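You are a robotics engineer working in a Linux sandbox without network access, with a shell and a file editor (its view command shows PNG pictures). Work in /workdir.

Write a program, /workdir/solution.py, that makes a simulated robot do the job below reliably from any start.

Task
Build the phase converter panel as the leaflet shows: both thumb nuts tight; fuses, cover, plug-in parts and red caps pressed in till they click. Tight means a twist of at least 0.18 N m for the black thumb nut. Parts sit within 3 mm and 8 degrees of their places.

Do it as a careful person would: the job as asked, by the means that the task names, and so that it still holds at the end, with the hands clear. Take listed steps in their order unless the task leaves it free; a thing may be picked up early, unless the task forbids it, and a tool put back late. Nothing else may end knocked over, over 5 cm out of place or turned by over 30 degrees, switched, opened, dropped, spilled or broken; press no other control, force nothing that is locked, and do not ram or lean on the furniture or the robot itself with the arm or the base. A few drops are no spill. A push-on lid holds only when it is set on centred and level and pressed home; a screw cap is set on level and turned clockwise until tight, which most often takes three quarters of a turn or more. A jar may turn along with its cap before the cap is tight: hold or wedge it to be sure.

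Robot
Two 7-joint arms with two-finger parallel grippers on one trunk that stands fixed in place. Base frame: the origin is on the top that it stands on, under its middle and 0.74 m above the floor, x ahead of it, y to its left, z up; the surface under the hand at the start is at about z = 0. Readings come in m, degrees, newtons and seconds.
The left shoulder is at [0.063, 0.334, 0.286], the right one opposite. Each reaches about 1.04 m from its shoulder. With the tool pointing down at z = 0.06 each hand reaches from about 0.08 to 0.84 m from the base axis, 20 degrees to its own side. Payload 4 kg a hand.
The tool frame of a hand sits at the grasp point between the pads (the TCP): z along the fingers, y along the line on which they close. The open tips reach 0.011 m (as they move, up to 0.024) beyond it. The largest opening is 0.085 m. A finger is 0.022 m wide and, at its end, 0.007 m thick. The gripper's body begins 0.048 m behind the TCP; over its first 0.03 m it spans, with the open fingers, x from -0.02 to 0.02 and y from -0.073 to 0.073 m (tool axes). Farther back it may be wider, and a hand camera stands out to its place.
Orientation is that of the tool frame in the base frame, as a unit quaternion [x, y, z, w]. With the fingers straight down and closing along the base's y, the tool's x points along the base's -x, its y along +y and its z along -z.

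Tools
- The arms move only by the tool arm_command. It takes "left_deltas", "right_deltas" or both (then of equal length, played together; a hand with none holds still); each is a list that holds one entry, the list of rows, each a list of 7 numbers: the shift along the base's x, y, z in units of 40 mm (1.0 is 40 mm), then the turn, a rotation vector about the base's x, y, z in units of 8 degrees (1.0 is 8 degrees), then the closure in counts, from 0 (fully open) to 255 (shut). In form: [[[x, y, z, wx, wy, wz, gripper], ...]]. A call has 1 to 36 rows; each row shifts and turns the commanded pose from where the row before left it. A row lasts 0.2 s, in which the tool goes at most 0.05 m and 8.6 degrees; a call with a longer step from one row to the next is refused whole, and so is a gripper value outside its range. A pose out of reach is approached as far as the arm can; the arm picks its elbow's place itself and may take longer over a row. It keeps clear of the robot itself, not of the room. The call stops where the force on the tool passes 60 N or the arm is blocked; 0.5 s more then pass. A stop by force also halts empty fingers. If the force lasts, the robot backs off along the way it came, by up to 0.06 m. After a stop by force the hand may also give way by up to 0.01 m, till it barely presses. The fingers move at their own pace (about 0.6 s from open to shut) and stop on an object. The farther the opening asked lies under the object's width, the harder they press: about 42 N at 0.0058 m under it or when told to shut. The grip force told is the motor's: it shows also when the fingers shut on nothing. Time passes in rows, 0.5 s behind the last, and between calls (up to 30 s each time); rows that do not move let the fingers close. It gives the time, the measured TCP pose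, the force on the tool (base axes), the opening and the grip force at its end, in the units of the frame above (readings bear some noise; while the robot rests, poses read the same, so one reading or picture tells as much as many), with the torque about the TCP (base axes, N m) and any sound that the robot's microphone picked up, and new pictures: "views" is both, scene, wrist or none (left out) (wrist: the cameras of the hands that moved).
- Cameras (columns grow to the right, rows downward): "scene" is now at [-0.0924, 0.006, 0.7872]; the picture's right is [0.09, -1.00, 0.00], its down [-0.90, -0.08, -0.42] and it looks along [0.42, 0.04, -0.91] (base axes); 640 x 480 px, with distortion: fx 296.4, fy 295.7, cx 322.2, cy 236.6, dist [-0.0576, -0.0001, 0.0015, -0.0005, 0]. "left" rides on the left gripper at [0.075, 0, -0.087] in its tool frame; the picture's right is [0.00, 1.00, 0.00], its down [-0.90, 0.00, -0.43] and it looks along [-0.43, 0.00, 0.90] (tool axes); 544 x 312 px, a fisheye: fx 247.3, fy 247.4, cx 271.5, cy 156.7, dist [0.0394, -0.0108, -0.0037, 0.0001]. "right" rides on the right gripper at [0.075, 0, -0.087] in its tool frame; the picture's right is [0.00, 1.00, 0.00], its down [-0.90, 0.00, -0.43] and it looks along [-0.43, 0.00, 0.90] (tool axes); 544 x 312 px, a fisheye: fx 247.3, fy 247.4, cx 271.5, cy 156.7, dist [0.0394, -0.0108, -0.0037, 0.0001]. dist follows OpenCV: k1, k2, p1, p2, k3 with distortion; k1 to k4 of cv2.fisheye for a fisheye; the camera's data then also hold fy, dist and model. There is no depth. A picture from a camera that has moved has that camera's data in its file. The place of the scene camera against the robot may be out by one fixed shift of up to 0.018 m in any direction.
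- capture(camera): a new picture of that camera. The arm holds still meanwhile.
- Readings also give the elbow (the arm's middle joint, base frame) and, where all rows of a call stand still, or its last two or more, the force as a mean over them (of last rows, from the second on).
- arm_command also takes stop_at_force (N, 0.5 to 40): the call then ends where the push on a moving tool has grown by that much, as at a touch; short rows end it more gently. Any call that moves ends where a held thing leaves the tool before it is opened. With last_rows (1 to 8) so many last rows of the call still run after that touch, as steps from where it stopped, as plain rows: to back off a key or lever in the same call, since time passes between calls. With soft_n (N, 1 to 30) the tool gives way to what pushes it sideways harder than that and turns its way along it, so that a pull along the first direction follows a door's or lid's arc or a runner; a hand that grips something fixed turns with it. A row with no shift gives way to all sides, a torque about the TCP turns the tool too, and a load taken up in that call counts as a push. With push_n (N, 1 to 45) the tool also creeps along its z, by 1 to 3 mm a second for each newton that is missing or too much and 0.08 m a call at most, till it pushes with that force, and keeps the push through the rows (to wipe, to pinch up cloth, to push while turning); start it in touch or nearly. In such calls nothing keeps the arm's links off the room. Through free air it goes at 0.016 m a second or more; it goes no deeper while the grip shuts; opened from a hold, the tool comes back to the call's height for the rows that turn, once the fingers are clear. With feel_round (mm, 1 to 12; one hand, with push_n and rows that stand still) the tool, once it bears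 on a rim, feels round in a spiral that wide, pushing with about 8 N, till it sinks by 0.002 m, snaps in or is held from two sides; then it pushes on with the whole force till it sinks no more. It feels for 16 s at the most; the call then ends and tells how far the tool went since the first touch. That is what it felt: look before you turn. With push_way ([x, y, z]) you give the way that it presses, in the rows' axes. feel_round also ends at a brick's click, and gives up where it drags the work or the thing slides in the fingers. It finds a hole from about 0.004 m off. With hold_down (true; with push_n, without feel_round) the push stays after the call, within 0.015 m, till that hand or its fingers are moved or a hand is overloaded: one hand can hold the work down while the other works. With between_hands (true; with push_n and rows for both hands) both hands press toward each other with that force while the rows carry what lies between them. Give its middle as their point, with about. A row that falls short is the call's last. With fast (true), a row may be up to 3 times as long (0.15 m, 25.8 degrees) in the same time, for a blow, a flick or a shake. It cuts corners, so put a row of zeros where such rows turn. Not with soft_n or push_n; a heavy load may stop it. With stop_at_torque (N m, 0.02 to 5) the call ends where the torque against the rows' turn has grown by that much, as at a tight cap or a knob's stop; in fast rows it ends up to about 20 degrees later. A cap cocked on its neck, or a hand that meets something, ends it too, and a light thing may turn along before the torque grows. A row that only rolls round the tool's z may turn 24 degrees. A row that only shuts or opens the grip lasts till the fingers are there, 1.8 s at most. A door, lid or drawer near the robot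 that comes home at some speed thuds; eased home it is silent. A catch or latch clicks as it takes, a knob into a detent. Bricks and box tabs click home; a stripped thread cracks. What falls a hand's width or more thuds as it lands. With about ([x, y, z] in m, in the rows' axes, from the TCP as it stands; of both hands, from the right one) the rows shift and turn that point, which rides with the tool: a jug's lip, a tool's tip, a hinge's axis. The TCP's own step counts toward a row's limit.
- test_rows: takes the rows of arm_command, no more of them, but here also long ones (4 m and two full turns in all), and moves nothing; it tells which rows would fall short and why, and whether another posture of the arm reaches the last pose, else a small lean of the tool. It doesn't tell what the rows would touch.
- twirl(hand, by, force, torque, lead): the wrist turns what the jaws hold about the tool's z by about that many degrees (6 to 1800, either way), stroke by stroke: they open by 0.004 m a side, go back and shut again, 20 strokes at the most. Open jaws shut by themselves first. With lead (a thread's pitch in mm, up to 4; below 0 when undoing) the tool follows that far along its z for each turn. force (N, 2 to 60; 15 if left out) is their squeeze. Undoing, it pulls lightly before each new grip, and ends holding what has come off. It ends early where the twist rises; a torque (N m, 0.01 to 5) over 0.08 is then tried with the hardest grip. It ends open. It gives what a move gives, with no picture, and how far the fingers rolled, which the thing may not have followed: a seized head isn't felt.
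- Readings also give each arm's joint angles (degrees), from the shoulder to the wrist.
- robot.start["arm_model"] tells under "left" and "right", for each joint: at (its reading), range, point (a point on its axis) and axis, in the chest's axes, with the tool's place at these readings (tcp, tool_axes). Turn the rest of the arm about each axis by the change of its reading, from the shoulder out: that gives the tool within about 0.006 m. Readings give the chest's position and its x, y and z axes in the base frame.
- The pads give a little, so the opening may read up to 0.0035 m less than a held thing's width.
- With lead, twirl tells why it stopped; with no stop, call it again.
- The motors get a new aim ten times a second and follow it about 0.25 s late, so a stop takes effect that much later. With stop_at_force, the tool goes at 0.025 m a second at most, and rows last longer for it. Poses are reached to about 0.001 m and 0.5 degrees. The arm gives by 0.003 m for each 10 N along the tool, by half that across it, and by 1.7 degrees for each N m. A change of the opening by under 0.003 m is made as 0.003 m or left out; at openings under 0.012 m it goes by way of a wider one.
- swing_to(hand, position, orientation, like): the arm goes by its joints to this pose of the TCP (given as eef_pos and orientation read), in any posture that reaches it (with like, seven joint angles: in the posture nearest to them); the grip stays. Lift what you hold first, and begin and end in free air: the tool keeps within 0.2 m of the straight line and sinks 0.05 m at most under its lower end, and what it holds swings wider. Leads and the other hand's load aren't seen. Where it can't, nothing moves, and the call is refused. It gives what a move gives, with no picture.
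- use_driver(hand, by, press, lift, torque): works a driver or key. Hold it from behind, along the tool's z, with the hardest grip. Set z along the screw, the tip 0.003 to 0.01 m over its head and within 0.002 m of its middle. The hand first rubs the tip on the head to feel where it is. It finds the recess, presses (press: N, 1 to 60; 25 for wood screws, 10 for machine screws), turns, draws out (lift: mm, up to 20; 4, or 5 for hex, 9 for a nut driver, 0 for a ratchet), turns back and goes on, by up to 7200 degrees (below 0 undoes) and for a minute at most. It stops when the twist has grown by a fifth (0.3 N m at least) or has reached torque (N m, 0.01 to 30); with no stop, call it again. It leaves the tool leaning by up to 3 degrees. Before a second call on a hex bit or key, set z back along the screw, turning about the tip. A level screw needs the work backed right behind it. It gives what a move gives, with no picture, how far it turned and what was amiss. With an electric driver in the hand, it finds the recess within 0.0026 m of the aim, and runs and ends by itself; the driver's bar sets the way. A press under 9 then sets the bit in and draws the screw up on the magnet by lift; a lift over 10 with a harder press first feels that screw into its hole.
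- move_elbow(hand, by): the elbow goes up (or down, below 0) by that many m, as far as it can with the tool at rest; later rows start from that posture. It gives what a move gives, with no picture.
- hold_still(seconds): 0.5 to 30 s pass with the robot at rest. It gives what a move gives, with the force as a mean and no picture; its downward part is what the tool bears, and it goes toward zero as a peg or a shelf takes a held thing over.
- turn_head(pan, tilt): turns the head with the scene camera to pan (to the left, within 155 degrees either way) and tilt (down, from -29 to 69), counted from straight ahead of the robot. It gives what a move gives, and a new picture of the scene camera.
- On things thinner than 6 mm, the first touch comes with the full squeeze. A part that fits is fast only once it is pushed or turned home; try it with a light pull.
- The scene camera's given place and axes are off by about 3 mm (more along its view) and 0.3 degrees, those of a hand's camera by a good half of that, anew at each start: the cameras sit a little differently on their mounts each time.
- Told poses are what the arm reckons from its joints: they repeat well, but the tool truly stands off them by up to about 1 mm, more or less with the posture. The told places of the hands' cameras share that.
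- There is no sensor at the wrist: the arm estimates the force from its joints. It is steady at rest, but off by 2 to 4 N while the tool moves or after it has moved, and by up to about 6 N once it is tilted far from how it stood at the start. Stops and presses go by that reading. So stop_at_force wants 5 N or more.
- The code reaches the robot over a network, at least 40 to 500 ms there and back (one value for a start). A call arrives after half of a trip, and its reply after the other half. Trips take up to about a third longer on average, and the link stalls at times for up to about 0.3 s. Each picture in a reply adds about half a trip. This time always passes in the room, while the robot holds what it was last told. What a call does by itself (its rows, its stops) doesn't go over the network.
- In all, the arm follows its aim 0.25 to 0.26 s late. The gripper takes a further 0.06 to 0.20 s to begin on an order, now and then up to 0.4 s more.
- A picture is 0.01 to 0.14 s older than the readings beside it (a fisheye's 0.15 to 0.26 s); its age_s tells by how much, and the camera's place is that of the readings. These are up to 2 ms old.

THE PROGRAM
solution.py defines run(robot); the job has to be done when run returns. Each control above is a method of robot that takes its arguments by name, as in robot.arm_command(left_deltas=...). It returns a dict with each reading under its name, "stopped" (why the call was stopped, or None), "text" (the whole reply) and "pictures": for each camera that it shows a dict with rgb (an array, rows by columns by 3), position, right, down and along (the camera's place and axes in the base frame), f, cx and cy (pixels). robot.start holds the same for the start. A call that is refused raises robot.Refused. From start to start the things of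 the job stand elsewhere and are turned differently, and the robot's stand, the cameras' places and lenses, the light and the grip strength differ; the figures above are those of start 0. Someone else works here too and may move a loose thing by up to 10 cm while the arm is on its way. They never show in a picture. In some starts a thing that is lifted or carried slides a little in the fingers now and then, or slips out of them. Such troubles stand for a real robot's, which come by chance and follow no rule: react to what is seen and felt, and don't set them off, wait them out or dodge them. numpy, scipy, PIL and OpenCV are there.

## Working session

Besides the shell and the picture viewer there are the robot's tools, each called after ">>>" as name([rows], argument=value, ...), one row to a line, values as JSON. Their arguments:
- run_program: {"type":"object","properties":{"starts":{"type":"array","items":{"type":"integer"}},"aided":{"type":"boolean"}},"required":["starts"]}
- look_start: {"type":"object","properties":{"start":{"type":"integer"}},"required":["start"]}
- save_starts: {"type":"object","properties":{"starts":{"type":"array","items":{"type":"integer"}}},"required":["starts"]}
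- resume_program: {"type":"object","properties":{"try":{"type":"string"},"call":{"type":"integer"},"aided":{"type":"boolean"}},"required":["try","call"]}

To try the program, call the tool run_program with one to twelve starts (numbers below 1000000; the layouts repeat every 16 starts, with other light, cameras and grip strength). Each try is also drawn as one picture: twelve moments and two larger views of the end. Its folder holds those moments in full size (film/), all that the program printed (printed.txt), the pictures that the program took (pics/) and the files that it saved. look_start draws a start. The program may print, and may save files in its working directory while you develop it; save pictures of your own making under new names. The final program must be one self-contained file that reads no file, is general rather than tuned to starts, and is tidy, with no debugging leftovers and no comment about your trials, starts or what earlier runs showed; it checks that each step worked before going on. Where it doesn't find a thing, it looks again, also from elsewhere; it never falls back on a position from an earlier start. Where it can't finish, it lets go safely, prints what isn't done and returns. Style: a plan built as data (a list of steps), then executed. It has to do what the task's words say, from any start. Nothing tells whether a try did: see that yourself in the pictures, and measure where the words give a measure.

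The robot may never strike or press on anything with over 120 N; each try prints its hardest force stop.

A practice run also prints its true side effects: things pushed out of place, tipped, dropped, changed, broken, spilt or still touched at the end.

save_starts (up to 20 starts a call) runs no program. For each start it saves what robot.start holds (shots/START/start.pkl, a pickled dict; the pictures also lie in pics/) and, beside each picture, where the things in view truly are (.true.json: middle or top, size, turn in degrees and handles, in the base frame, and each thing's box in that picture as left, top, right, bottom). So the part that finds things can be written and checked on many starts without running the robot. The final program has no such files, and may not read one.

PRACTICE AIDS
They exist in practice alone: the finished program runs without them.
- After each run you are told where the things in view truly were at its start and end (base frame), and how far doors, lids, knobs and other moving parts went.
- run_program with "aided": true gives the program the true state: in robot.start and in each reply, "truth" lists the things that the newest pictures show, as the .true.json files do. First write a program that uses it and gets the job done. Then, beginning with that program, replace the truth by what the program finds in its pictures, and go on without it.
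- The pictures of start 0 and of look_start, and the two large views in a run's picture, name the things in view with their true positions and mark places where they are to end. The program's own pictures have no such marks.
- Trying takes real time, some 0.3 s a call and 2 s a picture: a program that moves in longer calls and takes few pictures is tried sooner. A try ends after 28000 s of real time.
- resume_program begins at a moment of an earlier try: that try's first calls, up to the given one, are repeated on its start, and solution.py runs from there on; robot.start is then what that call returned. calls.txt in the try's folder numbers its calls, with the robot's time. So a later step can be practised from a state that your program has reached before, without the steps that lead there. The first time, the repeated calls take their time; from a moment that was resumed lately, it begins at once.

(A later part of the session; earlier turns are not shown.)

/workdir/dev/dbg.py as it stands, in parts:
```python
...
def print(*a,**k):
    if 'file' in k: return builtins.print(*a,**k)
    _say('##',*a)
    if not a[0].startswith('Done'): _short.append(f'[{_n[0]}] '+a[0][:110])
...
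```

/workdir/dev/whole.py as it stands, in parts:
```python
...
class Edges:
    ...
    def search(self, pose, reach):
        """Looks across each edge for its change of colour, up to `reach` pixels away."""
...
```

```bash
cd /workdir; cat src/d_models.py; cat src/j_routes.py
```

```text
# ---------------------------------------------------------------------------------------------
# The hand
# ---------------------------------------------------------------------------------------------

CAMERA_MOUNT = shift(0.075, 0, -0.0875) @ turn(y=-25.47) @ turn(z=90)
FULL_OPENING = 0.085
SPARE = 0.010  # by how much the fingers open beyond a part's width


def tip_reach(width):
    """How far the fingers' tips lie beyond the TCP at an opening."""
    return np.sqrt(0.0575 ** 2 - (width / 2 - 0.0055) ** 2) - 0.033


def hand_shadow(width):
    """The fingers as they hide things from the hand's own camera, drawn a little large."""
    half, tip = width / 2 / MM, tip_reach(width) / MM
    body = [Prism(Rect(42, 90), -110, -46, "unknown")]
    for side in (-1, 1):
        body += [Prism(Rect(25, 10, 0, side * (half + 3.8)), tip - 42, tip + 1.5, "unknown"),
                 Prism(Rect(19, 8, 0, side * (half + 11)), tip - 42, tip - 3, "unknown"),
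                 Prism(Rect(34, 36, 0, side * (half + 16)), tip - 62, tip - 37, "unknown"),
                 Prism(Rect(42, 70, 0, side * 42), -110, tip - 54, "unknown")]
    return body


def hand_boxes(narrow, wide):
    """The room that the hand needs between two openings, as (low, high) corners in the tool's frame.

    The first four boxes are the fingers.
    """
    inner, outer = narrow / 2 / MM, wide / 2 / MM
    tip, root = tip_reach(narrow) / MM, tip_reach(narrow) / MM - 42
    fingers = [[(-11, inner, root), (11, outer + 8, tip)], [(-9, inner, root), (9, outer + 14, tip - 6)]]
    mirrored = [[(a, -e, c), (d, -b, f)] for (a, b, c), (d, e, f) in fingers]
    return MM * np.array(fingers + mirrored + [
        [(-19, -outer - 33, -60), (19, outer + 33, root)],
        [(-23, -75, -82), (23, 75, -45)],
        [(-57, -42, -128), (42, 42, -75)],
        [(40, -19, -120), (101, 19, -74)],
        [(-52, -52, -200), (87, 52, -118)]])


def box_gaps(boxes, points):
    """Each point's distance from the nearest of some boxes (below 0: inside)."""
    beyond = np.maximum(boxes[:, None, 0] - points, points - boxes[:, None, 1])
    return (length(np.maximum(beyond, 0)) + np.minimum(beyond.max(axis=2), 0)).min(axis=0)


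# ---------------------------------------------------------------------------------------------
# The parts.  Each stands on z = 0 of its own frame as it does on the chassis; a fuse lies along z.
# ---------------------------------------------------------------------------------------------

X, Y, Z = np.eye(3)
HOLD_ANGLES = np.add.outer(np.arange(0, 360, 90), [0, 15, 30, 42, 48, 60, 75]).ravel()
MOST_LEAN = 48.5


@dataclass
class Grip:
    """A block of a part that the fingers may close on (mm), along any of some axes."""
    size: tuple
    centre: tuple
    across: tuple
    seats: bool = False  # whether the part can be set in its place when held here from above
    rank: float = 0.0  # higher for grips that are less firm


@dataclass(eq=False)
class Hold:
    """The tool's pose in a part's frame, and the part's width between the fingers."""
    pose: np.ndarray
    width: float
    seats: bool
    rank: float


@dataclass(eq=False)
class Kind:
    name: str
    body: list
    tint: str  # the colour by which it is found
    ups: tuple  # its axes that may point up when it rests; the first does so on the chassis
    turns: list  # the turns that leave it as it is
    grips: list
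    floors: tuple = (0.0,)  # the heights at which it may lie
    good_fit: float = 0.55  # the score that its model reaches in a clear picture
    strokes: tuple = ()  # the rolls that the hand should have room for at the part's seat

    def __post_init__(self):
        self.points = skin(self.body, 4 * MM)
        self.corners = np.array([self.points.min(axis=0), self.points.max(axis=0)])
        self.middle = self.corners.mean(axis=0)
        self.radius = length(self.points - self.middle).max()
        self.round, self.keyed = len(self.turns) > 2, len(self.turns) == 1
        self.mark = [prism for prism in self.body if prism.colour in (self.tint, "orange")]
        self.mark_points = np.concatenate([prism.hull for prism in self.mark])
        self.mark_size = np.prod(np.sort(np.ptp(self.mark_points, axis=0))[1:])

    def resting(self, up, x, y, yaw=0.0, floor=0.0):
        """The pose with an axis upward, the middle over a point and the foot on a floor."""
        axis = np.cross(up, Z) if abs(up[2]) < 0.5 else X
        tip = turn(*axis * angle_between(up, Z))
        height = floor + abs((self.corners[1] - self.middle) @ up)
        return shift(x, y, height) @ turn(z=yaw) @ tip @ shift(*-self.middle)

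    def up_at(self, pose):
        return max(self.ups, key=lambda up: pose[2, :3] @ up)

    def rests_as_usual(self, pose):
        upright = self.up_at(pose) is self.ups[0] and abs(self.foot_at(pose) - self.floors[0]) < 5 * MM
        return upright and not self.keyed

    def look_alikes(self, pose):
        """The poses in which the part fills about the same block as in the given one."""
        size, centred = np.ptp(self.corners, axis=0), pose @ shift(*self.middle)
        floor = self.foot_at(pose)
        found = []
        for quarter in np.round(Rotation.create_group("O").as_matrix()):
            if np.abs(np.abs(quarter) @ size - size).max() < 7 * MM:
                other = centred.copy()
                other[:3, :3] = centred[:3, :3] @ quarter
                other = other @ shift(*-self.middle)
                found.append(shift(z=floor - self.foot_at(other)) @ other)
        return found

    def foot_at(self, pose):
        return (self.points @ pose[2, :3]).min() + pose[2, 3]

    def settled(self, pose):
        """The pose without the error in its height, if it is close to a floor."""
        error = min((self.foot_at(pose) - floor for floor in self.floors), key=abs)
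        return shift(z=-error) @ pose if abs(error) < 3 * MM else pose

    @cached_property
    def holds(self):
        found = [self._hold(grip, across, angle) for grip in self.grips
                 for across in grip.across for angle in HOLD_ANGLES]
        found = [hold for hold in found if hold]
        return found + [replace(hold, pose=hold.pose @ turn(z=180)) for hold in found]

    def _hold(self, grip, across, angle):
        """The deepest hold from one direction that leaves the tips clear of the bench."""
        way = carry(turn(*across * angle), np.roll(across, 1))
        half, width = np.array(grip.size) / 2 * MM, np.dot(grip.size, across) * MM
        pose = np.eye(4)
        pose[:3, :3] = np.column_stack([np.cross(across, way), across, way])
        leans = [(up, angle_between(-up, way)) for up in self.ups]
        leans = [(up, lean) for up, lean in leans if lean < MOST_LEAN and abs(up @ across) < 0.5]
        for depth in (12, 8, 4, 0, -4) if leans else ():
            tip = depth * MM * way
            for up, lean in leans:
                least = (1.8 + 11 * np.sin(np.radians(lean))) * MM - abs(half @ up)
                tip = tip + max(0, least - tip @ up) * up
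            pose[:3, 3] = np.array(grip.centre) * MM + tip - tip_reach(width) * way
            boxes = hand_boxes(width + 3 * MM, width + SPARE)
            if box_gaps(boxes, carry(inverse(pose), self.points)).min() > 0.5 * MM:
                return Hold(pose, width, grip.seats and way @ self.ups[0] < -0.999, grip.rank)
        return None


def plug_in(name, width, depth, height, colour, label):
    """A block with one cut edge as its key and a label on top."""
    body = [Prism(Rect(width, depth, cut=8), 0, height, colour)]
    body += [Prism(outline, height, height + 0.2, paint) for outline, paint in label]
    size = width, depth, height
    grips = [Grip(size, (0, 0, height / 2), (X, Y, Z)),
             Grip((width, depth, height - 10), (0, 0, height / 2 + 5), (X, Y), seats=True)]
    return Kind(name, body, colour, (Z, X, -X, Y, -Y, -Z), [np.eye(4)], grips)


def capacitor(name, colour):
    body = [Prism(Circle(20), 0, 66, colour), Prism(Circle(11), 66, 86.5, "cream")]
    grips = [Grip((40, 40, 38), (0, 0, 47), (Y,), seats=True), Grip((22, 22, 16), (0, 0, 78), (Y,), rank=8)]
    return Kind(name, body, "cream", (Z, X), ROUND, grips, good_fit=0.43)


ROUND = [turn(z=angle) for angle in range(0, 360, 15)]
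TWO_WAYS = [np.eye(4), turn(z=180)]

FUSE = Kind(
    "fuse",
    [Prism(Circle(7), -14, 14, "yellow"),
     Prism(Circle(7), 14, 25.2, "steel"), Prism(Circle(7), -25.2, -14, "steel")],
    "yellow", (X,), ROUND + [turn(x=180) @ spin for spin in ROUND],
    [Grip((14, 14, 28), (0, 0, 0), (Y,), seats=True), Grip((14, 14, 14), (0, 0, 18), (Y,), rank=4),
     Grip((14, 14, 50.4), (0, 0, 0), (Z,), rank=4)])
COVER = Kind(
    "fuse cover",
    [Prism(Rect(100.5, 70.4), 0, 33, "amber"), Prism(Rect(40, 14), 33, 47, "orange")],
    "amber", (Z, X, Y, -Z), TWO_WAYS,
    [Grip((40, 14, 14), (0, 0, 40), (Y,), seats=True), Grip((100, 70.4, 33), (0, 0, 16.5), (Y,), rank=3),
     Grip((30, 70.4, 33), (35, 0, 16.5), (Y,), rank=3), Grip((30, 70.4, 33), (-35, 0, 16.5), (Y,), rank=3),
     Grip((100, 70.4, 33), (0, 0, 16.5), (Z,), rank=3)])
BLOCK = plug_in("green terminal block", 20, 40, 28, "green",
                [(Circle(3.6, 0.7, y), "grey") for y in (-10.8, 0, 10.8)])
RELAY = plug_in("blue relay", 34, 34, 46, "blue",
                [(Circle(3, x, 10.3), "grey") for x in (-10, 0, 10)]
                + [(Rect(11.5, 6.5, 0, 2.2), "white")])
CONTACTOR = plug_in("white contactor", 44, 54, 55, "cream",
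                    [(Circle(4, x, 19), "grey") for x in (-13, 0, 13)]
                    + [(Rect(14.5, 10, 0, 4.7), "orange")])
RUN_CAPACITOR = capacitor("run capacitor", "grey")
START_CAPACITOR = capacitor("start capacitor", "black")
STRAP = Kind(
    "clamp strap",
    [Prism(Rect(236, 36), 0, 8, "brown",
           [Circle(11.7, x) for x in (-52, 0, 52)] + [Circle(3.5, x) for x in (-104, 104)])],
    "brown", (Z,), TWO_WAYS,
    [Grip((22, 36, height), (x, 0, 8 - height / 2), (Y,), seats=True, rank=x / 20 + 16 / height)
     for x, height in ((26, 16), (26, 8), (56, 8), (104, 16), (104, 8))], floors=(0.012, 0.0),
    good_fit=0.5)
NUT = Kind(
    "thumb nut",
    [Prism(Circle(13.2), 3.5, 14.5, "black"), Prism(Circle(12), 14.5, 16, "black"),
     Prism(Circle(7), 0, 3.5, "black"), Prism(Circle(3.1), 16, 16.2, "hole")],
    "black", (Z, X, -Z), ROUND, [Grip((25.2, 25.2, 15), (0, 0, 8.5), (Y,), seats=True)], strokes=(50, 100, 150, 190))
CAP = Kind(
    "red cap",
    [Prism(Circle(14.7), 11, 17, "red"), Prism(Circle(14.7), 0, 11, "red", [Circle(11.5)])],
    "red", (Z, X, -Z), ROUND, [Grip((29.4, 29.4, 16), (0, 0, 9), (Y,), seats=True)])


def chassis_body():
    """Its x runs from the contactor's socket to the terminal block's, its y toward the rings."""
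    body = [Prism(Rect(299, 169), 0, 30, "plate"), Prism(Rect(92.5, 62.6, 44, -40), 30, 37.7, "black")]
    body += [Prism(Circle(23.8, x, 46), 30, 42, "black", [Circle(20.7, x, 46)]) for x in (-52, 0, 52)]
    sockets = (-112, 44, 54, 22, 13.5), (-48, 34, 34, 17, 8.5), (125, 20, 40, 10, 10)
    for x, width, depth, strip, apart in sockets:
        well = Rect(width + 1.6, depth + 1.6, x, -40, cut=6)
        body += [Prism(Rect(width + 8, depth + 8, x, -40), 30, 41.6, "black", [well]),
                 Prism(Rect(width + 2, depth + 2, x, -40), 30, 33.4, "black")]
        body += [Prism(Rect(strip, 4, x, side * apart - 40), 33.4, 33.6, "gold") for side in (-1, 1)]
    for side in (-1, 1):
        body += [Prism(Circle(6.6, side * 104, 46), 30, 96, "steel"),
                 Prism(Circle(3, side * 104, 46), 96, 112, "steel")]
        for x in (12, 44, 76):
            y = side * 20.75 - 40
            body += [Prism(Rect(13, 9.7, x, y), 37.7, 43, "gold"),
                     Prism(Rect(9.4, 2.5, x, side * 27.5 - 40), 37.7, 50.5, "gold")]
            body += [Prism(Rect(1.5, 9.7, x + jaw, y), 43, 54.4, "gold") for jaw in (-9.7, 9.7)]
    return body


CHASSIS = chassis_body()
CHASSIS_POINTS = skin(CHASSIS, 5 * MM)
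LEAFLET = [Prism(Rect(422, 308, 0, 154), -0.4, 0, "white")]
LEAFLET_POINTS = skin(LEAFLET, 15 * MM)
LEAFLET_SLOPE = 65
KINDS_BY_TINT = {"amber": [COVER], "brown": [STRAP], "green": [BLOCK], "blue": [RELAY], "red": [CAP],
                 "yellow": [FUSE], "cream": [CONTACTOR, RUN_CAPACITOR], "black": [NUT]}


# ---------------------------------------------------------------------------------------------
# Planning how a part gets to its seat: in one move, or set down and taken anew on the way
# ---------------------------------------------------------------------------------------------

MOVE_COST = 10
USUAL_COST = 0.8  # what a stance is expected to cost before it has been worked out
MOST_MOVES = 4


@dataclass
class Move:
    """A part is taken with one hold and brought to a place."""
    hold: Hold
    take: Stance
    held: np.ndarray  # the part's pose in the tool's frame
    place: np.ndarray  # None: any place on the bench will do
    seats: bool
    opening: float  # of the fingers on their way down


def way_down(tool, width, part, gate=TRAVEL_HEIGHT):
    """The poses from above the travel height down to a tool that holds the points of a part."""
    lifted = shift(*0.025 * unit(Z - tool[2, 1] * tool[:3, 1])) @ tool
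    lowest = min(part[:, 2].min() + 0.025, carry(lifted, box_corners(hand_boxes(width, width)))[:, 2].min())
    back = max(0.02, (gate - lowest) / -tool[2, 2])
    return [lifted @ shift(z=-back), lifted @ shift(z=-back / 2), lifted, tool]


def stance_at(space, kind, place, tool, width, seats):
    """The stance in which a hand takes a part from a place or leaves it there."""
    boxes, part = hand_boxes(width, width + SPARE), carry(place, kind.points)
    if not seats:
        return space.stance(way_down(tool, width, part), boxes, load=box_around(carry(inverse(tool), part)))
    tips = tool[2, 3] - tip_reach(width)
    gate = max(0.13, part[:, 2].min() + 0.045)
    stance = space.stance(way_down(tool, width, part, gate), boxes, above=tips + 0.015, roomy=0.008)
    for roll in kind.strokes if stance else ():
        cramped = space.hand_gap(tool @ turn(z=roll), boxes, tips + 0.015) < 4 * MM
        stance.cost += 1.5 * (cramped or stance.posture[6] + roll > JOINT_HIGH[6] - 10)
    return stance


def staging_places(world, thing, ups):
    """Poses in which a part could be set down on the bare bench, and what each costs."""
    kind, room, spots = thing.kind, world.room(thing), []
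    cornered = np.maximum(0, 1 - world.openness() / 0.2)
    awkward = np.maximum(0, np.abs(FROM_SHOULDERS - 0.46) - 0.14)
    for unhandy in (awkward.max(axis=0), *awkward):
        merit = np.minimum(room, 0.06 + kind.radius) - 0.6 * unhandy - 0.03 * length(CELLS - spot(world.chassis))
        merit -= 0.3 * np.maximum(0, 0.22 - CELLS[..., 0]) + 0.05 * cornered
        for _ in range(3):
            for place in spots:
                merit[length(CELLS - place) < 0.08] = -1
            spots.append(CELLS[np.unravel_index(merit.argmax(), merit.shape)])
    places, costs = [], []
    for (x, y, _), up in ((place, up) for place in spots for up in ups):
        for yaw in [0] if kind.round and abs(up[2]) else range(0, 360, 30):
            pose = kind.resting(up, x, y, yaw)
            cells = np.clip(cell_of(carry(pose, kind.points[::7])), 0, np.array(room.shape) - 1)
            free = room[cells[:, 0], cells[:, 1]].min()
            if free > 0.012:
                places.append(pose)
                costs.append(2 * max(0, 1 - free / 0.05) + 5 * cornered[tuple(cell_of(np.array([x, y])))]
                             + 3 * (kind.round and up is not kind.ups[0]))
    return places, costs


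class Router:
    """Searches the ways of holding a part and the places where it can rest for the cheapest route.

    A stance is worked out only once a route that looks best leads through it.
    """

    def __init__(self, spaces, thing, staging, seat, surcharge):
        self.spaces, self.kind, self.seat = spaces, thing.kind, seat
        self.places = np.array([thing.pose, *staging[0], *([] if seat is None else [seat])])
        self.surcharge, self.stances = surcharge, {}
        holds = self.kind.holds
        self.tools = (self.places[:, None, None] @ np.array(self.kind.turns)[None, None]
                      @ np.array([hold.pose for hold in holds])[None, :, None])
        lean, tilt = lean_of(self.tools), np.abs(self.tools[..., 2, 1])
        cost = lean / 25 + np.array([hold.rank / 2 for hold in holds])[:, None]
        cost[1:len(staging[0]) + 1] += np.array(staging[1])[:, None, None] / 2
        cost[0] += 10 * tilt[0]
        tilt[0] = 0
        cost[(lean > MOST_LEAN + 0.5) | (tilt > 0.05)] = np.inf
        if seat is not None:
            cost[-1, [not hold.seats for hold in holds]] = np.inf
        wrists = self.tools[..., :3, 3] - WRIST * self.tools[..., :3, 2]
        reach = np.stack([length(wrists - shoulder(side)) for side in SIDES], axis=1)
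        self.base = np.where((reach > 0.235) & (reach < 0.725), cost[:, None], np.inf)  # place, side, hold, turn
        for side, hold, spin in np.argwhere(np.isfinite(self.base[0])):
            self.base[0, side, hold, spin] += surcharge(list(SIDES)[side], self.tools[0, hold, spin], True)
        self.cost = self.base + USUAL_COST
        self.least = self.cost.min(axis=3)

    def _work_out(self, key):
        place, side, hold, spin = key
        side, tool = list(SIDES)[side], self.tools[place, hold, spin]
        seats = self.seat is not None and place == len(self.places) - 1
        stance = stance_at(self.spaces[side], self.kind, self.places[place], tool, self.kind.holds[hold].width, seats)
        self.stances[key] = stance
        self.cost[key] = self.base[key] + stance.cost + self.surcharge(side, tool, False) if stance else np.inf
        self.least[key[:3]] = self.cost[key[:3]].min()

    def _cheapest(self):
        """The keys of the stances, taking and leaving in turn, along the route that looks best."""
        cost = self.least.reshape(len(self.places), -1)
        ends = np.arange(1, len(self.places)) if self.seat is None else np.array([len(self.places) - 1])
        at, trail, best = np.where(np.arange(len(self.places)) == 0, 0, np.inf), [], (np.inf, 0, 0)
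        for moves in range(1, MOST_MOVES + 1):
            if best[0] < moves * MOVE_COST:
                break
            taking = at[:, None] + cost
            leaving = taking.min(axis=0) + cost + MOVE_COST
            trail.append((taking.argmin(axis=0), leaving.argmin(axis=1)))
            at = leaving.min(axis=1)
            best = min(best, (at[ends].min(), moves, ends[at[ends].argmin()]))
            at[[0, *ends]] = np.inf
        keys, (_, moves, place) = [], best
        for source, grasps in reversed(trail[:moves]):
            grasp = np.unravel_index(grasps[place], self.cost.shape[1:3])
            for stop in place, source[grasps[place]]:
                keys.insert(0, (stop, *grasp, self.cost[(stop, *grasp)].argmin()))
            place = keys[0][0]
        return keys

    def first_move(self):
        """The first move of the best route, or None if there is no route."""
        for _ in range(1500):
            keys = self._cheapest()
            unknown = [key for key in keys if key not in self.stances]
            if not keys:
                return None
            if not unknown:
                (_, _, hold, spin), (place, _, _, last_spin) = keys[:2]
                held = inverse(self.tools[0, hold, spin]) @ self.places[0]
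                goal = self.tools[place, hold, last_spin] @ held
                hold, seats = self.kind.holds[hold], self.seat is not None and len(keys) == 2
                return Move(hold, self.stances[keys[0]], held, goal, seats, hold.width + SPARE)
            for key in unknown:
                self._work_out(key)
        return None


def coaxing_move(spaces, thing, surcharge):
    """A move for a part in a tight spot, or None.

    The hand comes down askew or off the part's middle, and the closing fingers push the part straight.
    """
    kind, part, choices = thing.kind, carry(thing.pose, thing.kind.points), []
    errors = [(abs(yaw) / 15 + abs(aside) / 10 + abs(tilt) / 5, turn(z=yaw), shift(y=aside * MM) @ turn(x=tilt))
              for yaw, aside, tilt in product((0, 18, -18, 35, -35), (0, 12, -12, 24, -24), (0, 12, -12))]
    for hold, spin in product(kind.holds, kind.turns[::2] if kind.round else kind.turns):
        exact = thing.pose @ spin @ hold.pose
        if lean_of(exact) < MOST_LEAN + 8 and abs(exact[2, 1]) < 0.2:
            centre, held = shift(*spot(exact)), inverse(exact) @ thing.pose
            for side in SIDES:
                usual = lean_of(exact) / 25 + hold.rank / 2 + surcharge(side, exact, True) / 3
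                choices += [(usual + cost, side, hold, held, centre @ yaw @ inverse(centre) @ exact @ offset)
                            for cost, yaw, offset in errors]
    for _, side, hold, held, tool in sorted(choices, key=lambda choice: choice[0])[:6000]:
        if spaces[side].hand_gap(tool, hand_boxes(hold.width, hold.width + SPARE)) < 2 * MM:
            continue
        local = carry(inverse(tool), part)
        opening = next((opening for opening in np.linspace(hold.width + SPARE, FULL_OPENING, 6)
                        if box_gaps(hand_boxes(opening, opening), local).min() > 3 * MM), None)
        stance = opening and spaces[side].stance(way_down(tool, hold.width, part), hand_boxes(hold.width, opening),
                                                 load=box_around(local))
        if stance and np.isfinite(surcharge(side, tool, False)):
            return Move(hold, stance, held, None, False, opening)
    return None


def viewpoints(point, distance):
    """Tools above the travel height whose cameras look at a point from all around."""
    corners = box_corners(hand_boxes(FULL_OPENING, FULL_OPENING))
    for heading in range(0, 360, 30):
        for lean in (0, 20, 33, -22, -50):
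            tool = hand_down(heading, lean)
            along = (tool @ CAMERA_MOUNT)[:3, 2]
            tool = shift(*(point - spot(tool @ CAMERA_MOUNT) - distance * along)) @ tool
            too_low = max(0, TRAVEL_HEIGHT - carry(tool, corners)[:, 2].min())
            yield shift(*along * too_low / along[2]) @ tool
```

```bash
cd /workdir; grep -h -A6 -B3 "FEEL" runs/02[137]_*/log.txt | grep -E "FEEL|push|down|==" | cut -c1-230 | head -120
```

```text
[272|606]   down True d[0.5,0.1,11.3] r[0,-0,0] F -0.7
[274|611]   FEEL d[0,-0.6,-5.6] r[-0,-0.2,0] -0.10000000000000009
[280|616]   push True 7.4:-1 1.6:3 1.5:9 1.5:12 1.4:18 1.3:22 0.3:24
[284|621] == plug in the relay 535s
[156|405]   down True d[-0.2,0.1,11.3] r[-0.1,-0.2,-0.4] F 1.3
[158|410]   FEEL d[0.7,-0.5,-5.8] r[-0.1,0.1,0.3] 2.2
[164|416]   push True 7.5:1 1.4:5 1.8:10 1.7:13 1.7:18 1.6:22 0.3:26
[168|420] == plug in the terminal block 348s
[218|554]   down True d[-0.5,0.4,12] r[0.1,0,-0] F -0.1
[220|559]   FEEL d[2.5,-1.7,-6.5] r[0.3,-0.1,-0] 0.0
[226|565]   push True 8.0:-0 1.4:3 1.3:8 1.1:12 1.0:17 1.0:21 0.3:25
[230|569] == plug in the relay 472s
[590|1731]   down True d[0.8,-0.1,12.2] r[-0.2,-0,-0.2] F 0.1
[592|1740]   FEEL d[-0.5,-0.5,-8.1] r[0.9,-0.2,-0.2] 1.9
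[592|1740]   push True 8.2:0
[596|1744] == press on the second red cap 1711s
[639|1841]   down True d[-0.5,-0.4,12.1] r[-0.2,0,-0] F -0.8
[641|1848]   FEEL d[-1.3,-0.6,-6.8] r[0.5,-0.9,0] 0.40000000000000013
[644|1851]   push True 8.1:-1 1.1:9 1.0:15 -0.1:19
[141|328]   down True d[-0.1,0,27.8] r[-0,0.1,0] F 2.1
[143|336]   FEEL d[-3.1,0,-17.1] r[-0.8,-0.5,0.4] 0.5999999999999999
[150|343]   push False 23.8:2 6.6:7 6.6:16 6.5:20 6.3:30 6.2:36 6.0:41 5.9:49
[152|356]   FEEL d[-1.5,4.3,-6.6] r[-0.2,0.6,-0.3] 2.0
[156|360] == plug in the terminal block 314s
[295|668]   down True d[0.1,-0.3,11.3] r[0.1,0,-0.2] F 1.2
[297|682]   FEEL d[-1.5,0.8,-2.6] r[0.1,-0.9,-0] 2.1
[303|688]   push True 7.3:1 4.7:6 4.6:13 4.6:17 4.3:23 2.2:23 0.4:26
[307|693] == plug in the contactor 613s
[153|375]   down True d[0,-0.4,11.1] r[0.1,-0,0.2] F 0.3
[155|394]   FEEL d[-0.2,-0.3,-5.8] r[-0.7,-1,-2.3] 9.6
[160|399]   push True 7.1:-0 1.3:14 1.2:19 1.1:26 1.0:31 -0.7:34
[164|404] == plug in the terminal block 349s
[284|676]   down True d[0.4,0.3,11.4] r[-0,0.3,0.1] F 0.5
[286|686]   FEEL d[-1.6,0.8,-2.5] r[0.4,-1.1,0.5] 0.5
[292|692]   push True 7.4:0 4.9:5 4.9:12 4.8:16 3.5:19 3.5:25 1.0:23
[296|697] == plug in the contactor 608s
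[525|1521]   down True d[0.1,-0.3,11.9] r[0,0.1,-0.3] F -0.6
[527|1540]   FEEL d[-1.1,2,-6.6] r[-1.9,-1.2,-1.7] 6.1
[531|1544]   push True 8.4:-1 1.2:12 1.1:16 1.0:20 -0.1:24
[535|1548] == press on the second red cap 1597s
[570|1613]   down True d[0.6,0.1,12.2] r[-0.2,0.2,0.1] F 0.7
[572|1632]   FEEL d[-0.6,2.3,-7.3] r[-1.2,-0.8,-1.6] 6.8
[576|1636]   push True 8.5:1 0.8:12 0.7:16 0.5:21 -0.0:23
[580|1640] == press on the third red cap 1719s
[596|1665]   down True d[0.3,-0,11.9] r[-0.1,0.1,-0] F -1.1
[598|1675]   FEEL d[-0.6,0.6,-8.3] r[-0.8,-0.9,-0.2] 1.1
[598|1675]   push True 8.1:-1
[181|437]   down True d[0.1,-0.3,10.4] r[-0.2,-0.1,0] F -1.7
[183|450]   FEEL d[-0.1,-0.8,-6.4] r[0.6,0,-0.2] 1.7999999999999998
[183|450]   push True 6.6:-2
[187|455] == plug in the terminal block 379s
[331|824]   down True d[0.3,-0.1,11.8] r[0.1,-0.1,-0.3] F 2.4
[333|842]   FEEL d[1.1,1.2,-4.3] r[-0.6,-0.1,1.3] 7.2
[336|846]   push True 7.8:2 3.5:14 3.1:17 0.9:18
[340|851] == plug in the contactor 715s
[137|362]   down True d[-0.5,0.2,10.8] r[-0.2,0.2,-0] F 0.1
[139|380]   FEEL d[0.3,0.2,-5.6] r[-0.9,-0.8,0.5] 5.9
[141|382]   push True 6.8:-0 0.8:15 0.2:20
[145|387] == plug in the terminal block 327s
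[611|1636]   down True d[0.1,-0.5,11.5] r[-0.1,0,0.3] F -1.1
[613|1655]   FEEL d[-1.6,2.5,-7.3] r[-2.6,-2.7,-1.3] 5.8
[617|1659]   push True 7.8:-1 0.2:9 0.0:15 -0.1:19 -0.8:20
[141|371]   down True d[-0.3,-0.1,10.1] r[-0.3,0.1,0.2] F 0.8
[143|377]   FEEL d[0.4,-1,-6.2] r[0.8,-0.3,-0.3] 2.2
[143|377]   push True 6.5:0
[147|381] == plug in the terminal block 310s
[471|1372]   down True d[0.4,-0.1,12.7] r[-0,0.3,-0.2] F 0.9
[473|1383]   FEEL d[-1.2,0.8,-7.3] r[-1.7,-2.6,-0.2] 4.9
[477|1386]   push True 8.8:1 1.2:9 1.0:14 0.6:18 -0.3:23
[481|1390] == press on the second red cap 1413s
[109|285]   down True d[0.1,0.1,11.7] r[-0.2,-0.2,0] F 1.3
[111|289]   FEEL d[0.7,0.2,-5.6] r[-0.2,0.6,0.1] 2.0
[114|292]   push True 7.7:1 2.0:6 1.8:14 0.9:17
[118|297] == plug in the terminal block 258s
[567|1647]   down True d[0.5,0.4,12.4] r[-0,0,-0.2] F -1.1
[569|1656]   FEEL d[-0.7,-1.5,-8.7] r[2.4,-0.2,-0.4] 1.0
[569|1656]   push True 8.5:-1
[573|1660] == press on the second red cap 1647s
[101|233]   down True d[-0.4,0.3,10.7] r[-0.1,-0.1,0] F 0.4
[103|236]   FEEL d[0.8,-0.7,-5.4] r[0.2,0.1,-0] 1.2
[107|240]   push True 6.7:1 1.2:6 1.1:14 1.0:20 0.2:26
[111|244] == plug in the terminal block 210s
[202|460]   down True d[-0.4,0.6,10.7] r[-0.1,-0.1,0.1] F 2.1
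[215|473]   push False 6.7:2 6.7:5 6.7:8 6.7:13 6.7:16 6.7:21 6.7:24 6.7:28 6.7:31 6.7:36 6.6:39 6.6:43 6.4:46 3.3:47
[217|481]   FEEL d[-0.6,-0.9,-6.7] r[0.1,0.5,-0.3] 0.19999999999999996
[221|486] == plug in the contactor 417s
[488|1394]   down True d[0.2,-0.3,12.8] r[-0.3,0.1,-0.1] F 1.0
[490|1397]   FEEL d[0,0.2,-7] r[-0,-0.5,0] 3.2
[494|1401]   push True 9.1:1 1.4:8 0.8:14 0.6:18 -0.1:24
[498|1406] == press on the second red cap 1456s
[174|380]   down True d[0.1,0.3,11.2] r[-0.1,-0.3,-0.1] F 1.2
[176|384]   FEEL d[0.8,-0.8,-5.3] r[0.3,0.2,0.6] 1.9
[180|388]   push True 7.2:1 1.8:5 1.5:11 1.4:15 0.7:20
[184|392] == plug in the terminal block 337s
[226|492]   down True d[-0.2,0.2,11] r[-0,0.2,0.3] F 1.8
[228|498]   FEEL d[-0.9,0.4,-5.5] r[0,-0.2,-0.2] 1.7
[232|502]   push True 7.0:2 1.4:6 1.3:13 1.2:17 0.2:22
[236|506] == plug in the relay 440s
[553|1502]   down True d[0.1,0.1,12.4] r[-0.1,-0,0.1] F 2.6
[555|1506]   FEEL d[-0.3,0.2,-7.1] r[0.4,0,0] 5.4
[559|1510]   push True 8.5:3 1.2:9 0.2:13 0.1:17 -0.5:21
[563|1514] == press on the second red cap 1537s
[579|1546]   down True d[-0.1,-0.2,12.9] r[-0,-0.2,-0.2] F -2.4
[581|1554]   FEEL d[-1.5,-0.8,-7.6] r[0.4,-0.4,0.4] 1.0999999999999999
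[585|1558]   push True 8.8:-2 1.1:5 1.3:14 1.2:19 -0.0:24
[589|1562] == press on the third red cap 1604s
[150|312]   down True d[-0.8,0.4,10.9] r[-0.2,-0.2,0] F -1.1
[152|331]   FEEL d[1.6,-1.4,-7.2] r[1.8,1.8,-0.7] -1.5999999999999999
[152|331]   push True 6.9:-1
[156|335] == plug in the terminal block 383s
[216|463]   down True d[-0.3,0,11.1] r[0,0.2,0] F 2.9
[218|469]   FEEL d[0.2,1.3,-6] r[-0.3,-0.4,-2.1] 3.8
[223|474]   push True 7.2:3 1.1:8 1.0:16 0.9:21 0.8:29 -0.3:32
[227|478] == plug in the relay 542s
[281|595]   down True d[0.4,0.9,11] r[0,0,-0.2] F -0.7
[283|607]   FEEL d[-2.1,1,-2.2] r[-1.2,-1.1,-0.2] 1.9000000000000001
[288|613]   push True 7.0:-1 4.8:7 4.8:16 4.6:21 2.9:22 0.6:24
[292|617] == plug in the contactor 701s
[756|1967]   down True d[-0.1,0.4,11.7] r[-0,-0.1,0.3] F 1.2
[758|1971]   FEEL d[-0.8,0.3,-9.4] r[-0.3,-0.4,-0] 2.1
```

```bash
cd /workdir; grep -n -B8 -A12 "41" runs/027_start75/log.txt | grep -A14 -B10 "push False" | cut -c1-250 | head -70; echo; sed -n '/second thumb nut/,+32p' runs/027_start110/log.txt | cut -c1-250
```

```text
176-[254|584]  travel left [545,420,134] lean 0 q [11,35,0,92,0,53,161] cost 0.5
--
182-[266|613]   took 39.9 40.0
183-[266|613]  travel left [211,-186,164] lean 0 q [-74,38,0,79,-0,63,17] cost 0.0
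184-[266|613]    path ['[14,26,-5,80,2,72,160]', '[-74,31,-0,67,-0,81,17]', '[-74,38,0,79,-0,63,17]'] 0.3s
185-[271|626]   in hand 0.12 0.69/84 d[-1.7,-0.2,-0.1] r[-0.1,0,-0.1]
186-[271|626]   chassis 0.86/249 d[-1.1,-0.3,0] r[-0,0,-0.1]
187-[274|632]    ! arm_command stopped in row 3 (left hand): TOUCHi None 
188-[274|632]   down True d[-0.1,0.7,10.6] r[0.1,-0,0.1] F -0.9
189-[286|644]    ! arm_command stopped in row 2 (left hand): the force on the tool passed its limit at 125 N (the readings are from after the None 
190:[286|644]   push False 6.6:-1 6.7:3 6.7:8 6.8:13 6.8:18 6.7:21 6.6:27 6.4:30 6.4:34 6.0:39 4.3:40 3.3:41 -4.3:-1
191-[291|650]    ! arm_command stopped in row 2 (left hand): TOUCHi None 
192-[298|657]    ! arm_command None snap 
193-[298|657]   push True 0.6:0 0.5:5 0.4:8 0.4:12 0.3:17 0.3:21 0.2:26 -0.8:29
194-[300|659]   seated True 0.67/82 d[0.9,0.3,0.2] r[-0.3,0.6,0] chassis 0.80/224 d[0,-0.1,-0] r[-0,0,0.1]
195-[300|659] ## Done: plug in the terminal block.
196-[300|659] == plug in the relay 675s
197-[300|659]  travel left [116,645,380] lean 0 q [80,1,-0,92,0,87,-90] cost 0.0
198-[303|668]  travel right [270,-452,146] lean 0 q [-30,7,0,135,0,38,150] cost 9.4
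199-[306|674]   measure True blue rela [300,-451,17] up[1, 0, 0] z175 moved [2.1,0.9,0.1] best 0.85/125 of 15 doubts 0 [('blue start r', '[0,-0,0]', 90)]
200-[306|674]  plan blue rela ('right', 0, '1.7', 'blue rela [370,-420,17] up[1, 0, 0] z60') 1.1s
201-[306|674]  travel right [300,-451,128] lean 0 q [14,17,-49,133,22,37,133] cost 1.7
202-[308|679]   measure True blue rela [300,-451,17] up[1, 0, 0] z175 moved [0.1,0.2,-0] best 0.85/129 of 7 doubts 0 [('blue start r', '[-0,-0,0]', 90)]
--
208-[317|703]  travel right [369,-420,129] lean 1 q [14,21,-40,125,23,40,-102] cost 1.0

[508|1189] == screw the second thumb nut tight 1416s
[508|1189]  plan thumb nut ('left', 0, '0.0', 'seat') 0.2s
[508|1189]  travel left [377,-69,127] lean 0 q [-52,37,0,89,0,54,22] cost 0.0
[511|1197]   measure True thumb nut [376,-68,8] up[0, 0, 1] z167 moved [-0.5,0.8,0] best 0.77/66 of 9 doubts 0 [('black thumb ', '[1,-1,-0]', 0)]
[511|1197]  plan thumb nut ('left', 0, '0.0', 'seat') 0.2s
[515|1204]   down False d[0,0.1,-0] r[-0.2,-0,0.1] F 1.5
[517|1207]   took 26.0 25.2
[517|1207]  travel left [444,262,176] lean 0 q [-10,20,0,109,-0,51,-146] cost 0.0
[520|1218]   in hand 0.34 0.76/60 d[-0.1,0.2,-0.5] r[-0,0.1,-0]
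[520|1218]   chassis 0.85/156 d[-0.2,0.2,-0] r[0,0,0.2]
[523|1221]    ! arm_command stopped in row 2 (left hand): TOUCHi None 
[523|1221]   down True d[-2,-4.6,11.1] r[-1.3,1,-0.4] F -0.5
[525|1247]    ! twirl the grip shut on nothing None 
[525|1247]   twirl False d[-0.1,0,-3.5] r[-1.8,-3.4,-130.2] 310.0 [8,26,-23,111,12,45,-27] z 133.8 w 16.0
[526|1249] ## Trying again: the thumb nut is not fast in its place.
[526|1249]  plan thumb nut ('left', 0, '4.1', 'seat') 0.8s
[526|1249]  travel left [444,262,176] lean 0 q [-10,20,0,109,-0,51,-11] cost 4.1
[529|1253]   measure False thumb nut [444,262,112] up[0, 0, 1] z78 moved [0,0,0] best 0.00/0 of 19 doubts 0 [('black thumb ', '[-13,-7,5]', 90)]
[529|1253]  travel left [430,286,241] lean 0 q [-7,13,0,105,0,62,-127] cost 6.0
[531|1261]   measure False thumb nut [444,262,112] up[0, 0, 1] z78 moved [0,0,0] best 0.00/0 of 19 doubts 0 [('black thumb ', '[-13,-7,5]', 90)]
[531|1261]  travel left [444,234,241] lean 0 q [-14,16,0,101,0,64,76] cost 6.6
[534|1274]   measure False thumb nut [444,262,112] up[0, 0, 1] z78 moved [0,0,0] best 0.00/0 of 19 doubts 0 [('black thumb ', '[-13,-7,5]', 90)]
[534|1274]  search [445,260,0]
[534|1274]  travel left [445,206,183] lean 0 q [-18,21,0,105,0,54,72] cost 8.2
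[536|1276]  search [385,350,0]
[536|1276]  travel left [376,366,190] lean 22 q [28,10,0,126,-30,48,109] cost 7.5
[538|1280]  search [355,250,0]
[538|1280]  travel left [328,203,183] lean 0 q [-25,8,0,123,0,48,95] cost 8.5
[540|1284]  search [350,430,0]
[540|1284]  travel left [350,449,190] lean 22 q [39,19,0,112,-19,64,139] cost 7.6
[542|1288]  search [315,335,0]
[542|1288]  travel left [268,308,183] lean 0 q [-6,-3,0,136,0,47,144] cost 8.5
[544|1292]  search [430,405,0]
[696|1846] ## Done: screw the second thumb nut tight.
[696|1846] == press on the first red cap 2120s
[696|1846]  plan red cap ('left', 0, '0.0', 'seat') 0.2s
[696|1846]  travel left [610,292,127] lean 0 q [-4,42,0,79,0,59,-154] cost 0.0
[696|1846]    path ['[32,30,-61,104,30,64,148]', '[-4,42,0,79,0,59,-154]'] 0.1s
[701|1866]   measure True red cap [610,292,8] up[0, 0, 1] z-37 moved [-0,0.1,-0] best 0.94/68 of 9 doubts 0 [('red terminal', '[-0,0,1]', 0)]
[701|1866]  plan red cap ('left', 0, '0.0', 'seat') 0.2s
[705|1873]   down False d[-0,-0.1,0.3] r[-0.1,0,0.2] F 3.5
[707|1875]   took 29.3 29.4
[707|1875]  travel left [402,412,177] lean 0 q [13,16,0,115,-0,49,58] cost 0.0
[710|1888]   in hand 0.16 0.88/50 d[-0.4,0.2,0.2] r[-0,0,-0]
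[710|1888]   chassis 0.76/255 d[0.4,-0.7,0] r[-0,0,0.1]
[713|1892]    ! arm_command stopped in row 3 (left hand): TOUCHi None 
[713|1892]   down True d[-0.2,0.2,5.3] r[-0.2,0.1,0] F -0.2
[718|1897]    ! arm_command None snap 
[718|1897]   push True 1.3:-0 1.1:6 1.0:11 0.9:16 0.6:22 0.0:26
[722|1901]   seated True 0.75/74 d[-0.4,0.1,-0.2] r[-1.3,-1.5,0] chassis 0.78/286 d[0.1,0.3,0] r[-0,0,-0]
[722|1901] ## Done: press on the first red cap.
[722|1901] == press on the second red cap 2181s
[722|1901]  plan red cap ('left', 15, '0.0', 'red cap [275,10,9] up[0, 0, 1] z-100') 0.2s
[722|1901]  travel left [732,545,129] lean 15 q [24,60,0,42,-15,73,73] cost 0.0
[725|1907]   measure True red cap [747,529,8] up[0, 0, 1] z-28 moved [-0.8,0.3,-0] best 0.89/77 of 9 doubts 0 [('red terminal', '[-0,0,1]', 0)]
[725|1907]  plan red cap ('left', 15, '0.0', 'red cap [275,10,9] up[0, 0, 1] z15') 0.2s
[729|1915]   down False d[-0,-0.5,-0.1] r[0.1,-0.1,0.2] F -1.1
[731|1917]   took 29.3 29.4
[731|1917]  travel left [255,-2,128] lean 15 q [-71,26,0,113,21,46,-116] cost 0.0
[731|1917]    path ['[25,58,-2,41,-13,75,71]', '[-71,26,0,113,21,46,-116]'] 0.1s
[735|1930]   in hand 0.31 0.83/50 d[-0.3,0.2,0.3] r[-0,0.2,-0]
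[738|1936]    ! arm_command stopped in row 4 (left hand): TOUCHi None 
[738|1936]   down True d[0.4,-0.4,3.7] r[0.1,0.2,-0] F 2.2
[741|1940]  plan red cap ('left', 0, '0.1', 'seat') 0.3s
[741|1940]  travel left [275,10,127] lean 0 q [-56,24,0,113,-0,42,-86] cost 0.1
[744|1944]   measure True red cap [276,10,8] up[0, 0, 1] z-166 moved [0,0,0] best 0.86/71 of 9 doubts 0 [('red terminal', '[0,-0,1]', 0)]
```

```bash
cd /workdir; grep -h -E "^\[[0-9|]+\] (==|  push|  FEEL)" runs/02[137]_*/log.txt | awk '/==/{name=$0; sub(/.*== /,"",name); sub(/ [0-9]+s$/,"",name)} /push/{print name ": " $0}' | grep -E "fuse:" | cut -c1-200
```

```text
press in the first fuse: [66|182]   push True 5.3:0 5.3:4 5.3:8 5.3:14 3.4:14 -0.0:14
press in the second fuse: [126|308]   push False 6.1:1 6.0:5 5.9:10 5.8:14 5.7:18 3.6:19 1.6:21 1.6:25 1.6:29 1.5:34 1.5:38 -3.0:33
press in the second fuse: [134|317]   push True 2.6:3 2.4:6 2.2:10 -0.7:10
press in the third fuse: [184|432]   push True 6.5:1 6.4:4 6.0:8 5.0:12 5.0:16 1.8:15 0.4:19
press in the first fuse: [52|152]   push True 5.2:-1 5.2:2 5.2:8 5.1:12 2.8:11 0.7:12
press in the second fuse: [77|206]   push True 4.0:-2 4.0:2 4.0:8 1.9:7
press in the third fuse: [105|273]   push True 4.7:-1 4.7:3 4.7:8 4.7:12 0.8:10
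press in the first fuse: [52|163]   push True 5.1:-2 5.1:4 5.1:10 2.7:11 -0.2:10
press in the second fuse: [76|205]   push True 3.5:-5 3.5:2 3.5:8 1.0:9
press in the third fuse: [123|292]   push True 5.4:-2 5.4:4 5.3:9 2.5:9 0.1:11
press in the first fuse: [44|143]   push True 3.9:-1 3.9:4 3.9:10 1.8:10 -0.1:13
press in the second fuse: [70|202]   push True 4.1:-2 4.1:4 4.1:8 2.0:9 -0.1:10
press in the third fuse: [132|325]   push True 4.4:-0 4.4:5 4.4:9 4.3:12 -0.0:10
press in the first fuse: [46|140]   push True 6.3:-1 7.0:6 6.3:10 5.1:12 2.4:12 0.8:13
press in the second fuse: [68|174]   push True 4.9:-1 4.9:5 4.8:9 3.3:10 0.2:8
press in the third fuse: [116|277]   push True 4.4:1 4.4:6 4.4:10 4.4:15 0.7:12
press in the first fuse: [42|144]   push True 4.7:-2 4.7:4 4.7:12 2.9:10 0.1:10
press in the second fuse: [84|243]   push True 2.0:-8
press in the third fuse: [120|319]   push False 6.8:1 6.8:4 6.7:9 6.5:12 5.6:16 4.8:18 2.2:17 1.7:21 1.4:26 1.4:29 1.4:33 1.1:38 0.7:42 0.3:44 -8.7:33
press in the third fuse: [128|330]   push True 2.0:2 1.9:4 1.7:8 -1.6:9
press in the first fuse: [42|139]   push True 4.9:-1 4.9:7 4.9:13 2.3:12 -0.2:12
press in the second fuse: [66|202]   push True 5.1:-2 5.1:4 5.1:13 2.8:11 0.4:13
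press in the third fuse: [92|262]   push True 5.9:0 5.9:4 5.3:9 3.4:11 0.5:10
press in the first fuse: [42|131]   push True 5.4:-3 5.8:3 5.3:9 3.3:10 0.2:8
press in the second fuse: [68|196]   push True 1.7:-10 1.8:-4 1.7:1 0.2:3
press in the third fuse: [112|282]   push True 4.3:-4 4.3:1 4.3:8 2.6:11 0.2:12
press in the first fuse: [60|178]   push True 2.6:-6 2.6:1 2.6:6 0.4:8
press in the second fuse: [83|230]   push True 2.3:-4 2.3:1 2.3:8 0.8:8
press in the third fuse: [108|292]   push True 4.9:1 4.9:6 4.8:13 2.6:12 0.2:14
press in the first fuse: [41|141]   push True 4.0:-2 4.0:4 4.0:9 1.8:9
press in the second fuse: [63|180]   push True 4.8:-2 4.8:4 4.8:11 4.7:16 0.6:12
press in the third fuse: [89|238]   push True 5.2:-4 5.2:2 5.1:10 3.4:10 0.1:8
press in the first fuse: [41|135]   push True 4.5:-1 4.6:4 4.5:12 2.5:11 -0.2:15
press in the second fuse: [82|226]   push True 4.6:-1 4.6:2 4.6:10 2.2:9 0.4:13
press in the third fuse: [109|285]   push True 4.5:-2 4.5:3 4.5:11 4.5:16 0.2:11
press in the first fuse: [49|150]   push False 6.7:-0 6.7:5 6.5:13 5.6:16 3.8:19 1.8:20 1.4:26 1.3:33 1.3:41 1.3:46 -4.2:40
press in the first fuse: [62|165]   push False 4.4:-0 4.2:4 3.9:12 3.7:17 3.7:23 3.6:31 3.6:36 3.6:44 3.5:49
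press in the first fuse: [84|196]   push True 3.4:-8 3.4:-0 3.4:6 2.4:10 2.2:17 2.1:22 0.7:26
press in the second fuse: [130|297]   push True 4.2:-1 4.2:5 4.2:13 0.8:8
press in the third fuse: [156|358]   push True 4.6:1 4.6:6 4.6:12 4.4:16 0.3:13
press in the first fuse: [38|118]   push True 2.5:-10
press in the second fuse: [60|157]   push True 5.5:2 5.5:9 5.0:13 2.2:10 -0.0:13
press in the third fuse: [82|191]   push True 4.5:-4 4.5:1 4.5:10 2.1:9 0.2:12
press in the first fuse: [41|126]   push True 5.1:-2 5.1:3 5.1:11 3.3:12 0.7:12
press in the second fuse: [93|228]   push True 4.8:-2 4.8:4 4.8:8 3.4:11 0.5:9
press in the third fuse: [120|266]   push False 6.5:1 6.3:5 6.2:10 5.4:15 3.4:15 1.7:17 1.7:24 1.2:27 -0.8:29 -3.2:29
press in the third fuse: [128|275]   push True 3.1:0 1.6:2 0.7:5 -0.3:10
press in the first fuse: [45|113]   push True 5.8:-1 5.8:7 5.4:11 3.3:11 0.5:13
press in the second fuse: [71|164]   push True 5.0:0 5.0:4 5.0:7 5.0:11 3.0:10 0.1:10
press in the third fuse: [95|203]   push True 5.8:-1 5.8:2 5.8:7 5.6:9 4.4:12 4.4:15 0.3:12
press in the first fuse: [42|131]   push True 4.5:-2 4.5:2 4.5:10 2.3:9 -0.1:11
press in the second fuse: [98|262]   push True 3.2:-6 3.2:1 3.2:7 0.2:6
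press in the third fuse: [156|390]   push True 5.0:-4 5.4:-0 5.4:4 5.1:9 2.9:9 0.2:10
press in the first fuse: [41|105]   push True 6.5:0 5.9:4 5.0:9 4.3:14 1.3:11
press in the second fuse: [67|159]   push True 5.3:-2 5.3:2 5.3:5 5.2:8 3.6:8 0.4:8
press in the third fuse: [92|199]   push True 6.9:-2 6.9:3 6.5:5 5.8:7 5.0:9 5.0:13 4.9:17 0.6:14
press in the first fuse: [41|128]   push True 5.0:-1 5.0:6 5.0:11 2.6:11 0.6:14
press in the second fuse: [67|191]   push True 4.9:0 4.9:4 4.9:6 4.9:10 2.4:9 0.8:11
press in the third fuse: [90|240]   push True 4.9:0 4.9:3 4.9:8 4.9:11 2.2:11 0.4:12
```

```bash
cd /workdir; python - <<'E'
import re,glob,numpy as np,collections
D=collections.defaultdict(list)
for f in sorted(glob.glob('runs/02[1-7]_*/log.txt')):
    step=None;L=open(f).read().split('\n');ch=False
    for i,l in enumerate(L):
        m=re.search(r'== (.*) \d+s',l)
        if m: step=re.sub('first |second |third ','',m[1])
        m=re.search(r'down (True|False) d\[(.*?)\]',l)
        if m and any(' chassis ' in x and 'seated' not in x for x in L[max(0,i-4):i]):
            d=eval(m[2]); D[step].append((np.hypot(d[0],d[1]),d[2]-4,f[5:-8],l[:10]))
for s,v in D.items():
    a=np.array([x[:2] for x in v]); print(s,len(v),'lat',np.percentile(a[:,0],[50,90,100]).round(1),'h',np.percentile(a[:,1],[0,10,50,90,100]).round(1),[ (round(x[0],1),round(x[1],1),x[2],x[3]) for x in v if x[0]>1.3])
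print(sorted(round(x[1],1) for x in D['screw the thumb nut tight']))
print(sorted(round(x[1],1) for x in D['plug in the relay']))
print(sorted(round(x[1],1) for x in D['plug in the contactor']))
print(sorted(round(x[1],1) for x in D['plug in the terminal block']))
print(sorted(round(x[1],1) for x in D['press on the fuse cover']))
E
```

```text
press in the fuse 63 lat [0.4 0.9 2.3] h [1.7 3.4 4.8 6.3 6.9] [(np.float64(2.3), 5.3, '027_start78', '[62|154]  '), (np.float64(2.1), 6.9, '027_start78', '[85|192]  ')]
press on the fuse cover 21 lat [0.3 0.6 0.9] h [ 0.7  1.6  6.4  7.3 23.8] []
plug in the terminal block 19 lat [0.7 1.1 1.3] h [0.8 1.5 6.2 7.4 8. ] [(np.float64(1.3), 1.5, '023_start58', '[225|548] ')]
plug in the relay 21 lat [0.5 1.1 1.7] h [4.6 5.5 6.7 7.4 7.8] [(np.float64(1.7), 5.4, '021_start33', '[297|743] ')]
plug in the contactor 19 lat [0.6 1.  1.1] h [1.6 2.  2.5 6.1 8.3] []
stand the run capacitor in its ring 71 lat [0.4 0.9 1.3] h [-0.2  0.4  1.1 37.3 40.3] [(np.float64(1.3), 25.9, '022_start43', '[1224|2967')]
stand the start capacitor in its ring 24 lat [0.4 1.  2.2] h [ 0.3  0.4  0.9 10.9 12.2] [(np.float64(2.2), 12.2, '022_start35', '[3711|9189')]
lay the strap over the capacitors 20 lat [0.3 0.7 0.9] h [1.2 1.3 1.4 1.7 1.9] []
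screw the thumb nut tight 48 lat [0.7 1.1 5. ] h [-5.2  6.5  6.9  7.6  8.3] [(np.float64(2.1), 5.5, '027_start110', '[496|989] '), (np.float64(5.0), 7.1, '027_start110', '[523|1221]'), (np.float64(1.5), 8.1, '027_start78', '[468|1128]')]
press on the red cap 66 lat [0.4 0.7 0.8] h [-4.7  0.5  1.5  8.9 12. ] []
[-5.2, 5.5, 6.4, 6.4, 6.4, 6.5, 6.5, 6.5, 6.6, 6.6, 6.6, 6.7, 6.7, 6.7, 6.7, 6.7, 6.8, 6.8, 6.8, 6.9, 6.9, 6.9, 6.9, 6.9, 6.9, 6.9, 6.9, 7, 7, 7.1, 7.1, 7.1, 7.1, 7.1, 7.2, 7.2, 7.3, 7.3, 7.4, 7.4, 7.5, 7.6, 7.6, 7.6, 7.7, 8, 8.1, 8.3]
[4.6, 5.4, 5.5, 5.6, 6, 6, 6.2, 6.3, 6.7, 6.7, 6.7, 6.8, 6.9, 6.9, 7, 7.1, 7.3, 7.4, 7.4, 7.4, 7.8]
[1.6, 2, 2, 2.2, 2.3, 2.4, 2.4, 2.5, 2.5, 2.5, 2.6, 2.8, 2.9, 3.2, 3.5, 3.9, 5.9, 6.7, 8.3]
[0.8, 1.5, 1.5, 1.5, 1.6, 1.7, 5.9, 6, 6, 6.2, 6.3, 6.4, 6.6, 6.9, 7, 7.1, 7.3, 7.6, 8]
[0.7, 1.3, 1.6, 1.8, 1.9, 2, 2.1, 2.1, 6, 6.1, 6.4, 6.7, 6.8, 6.9, 7.1, 7.2, 7.3, 7.3, 7.3, 7.7, 23.8]
```

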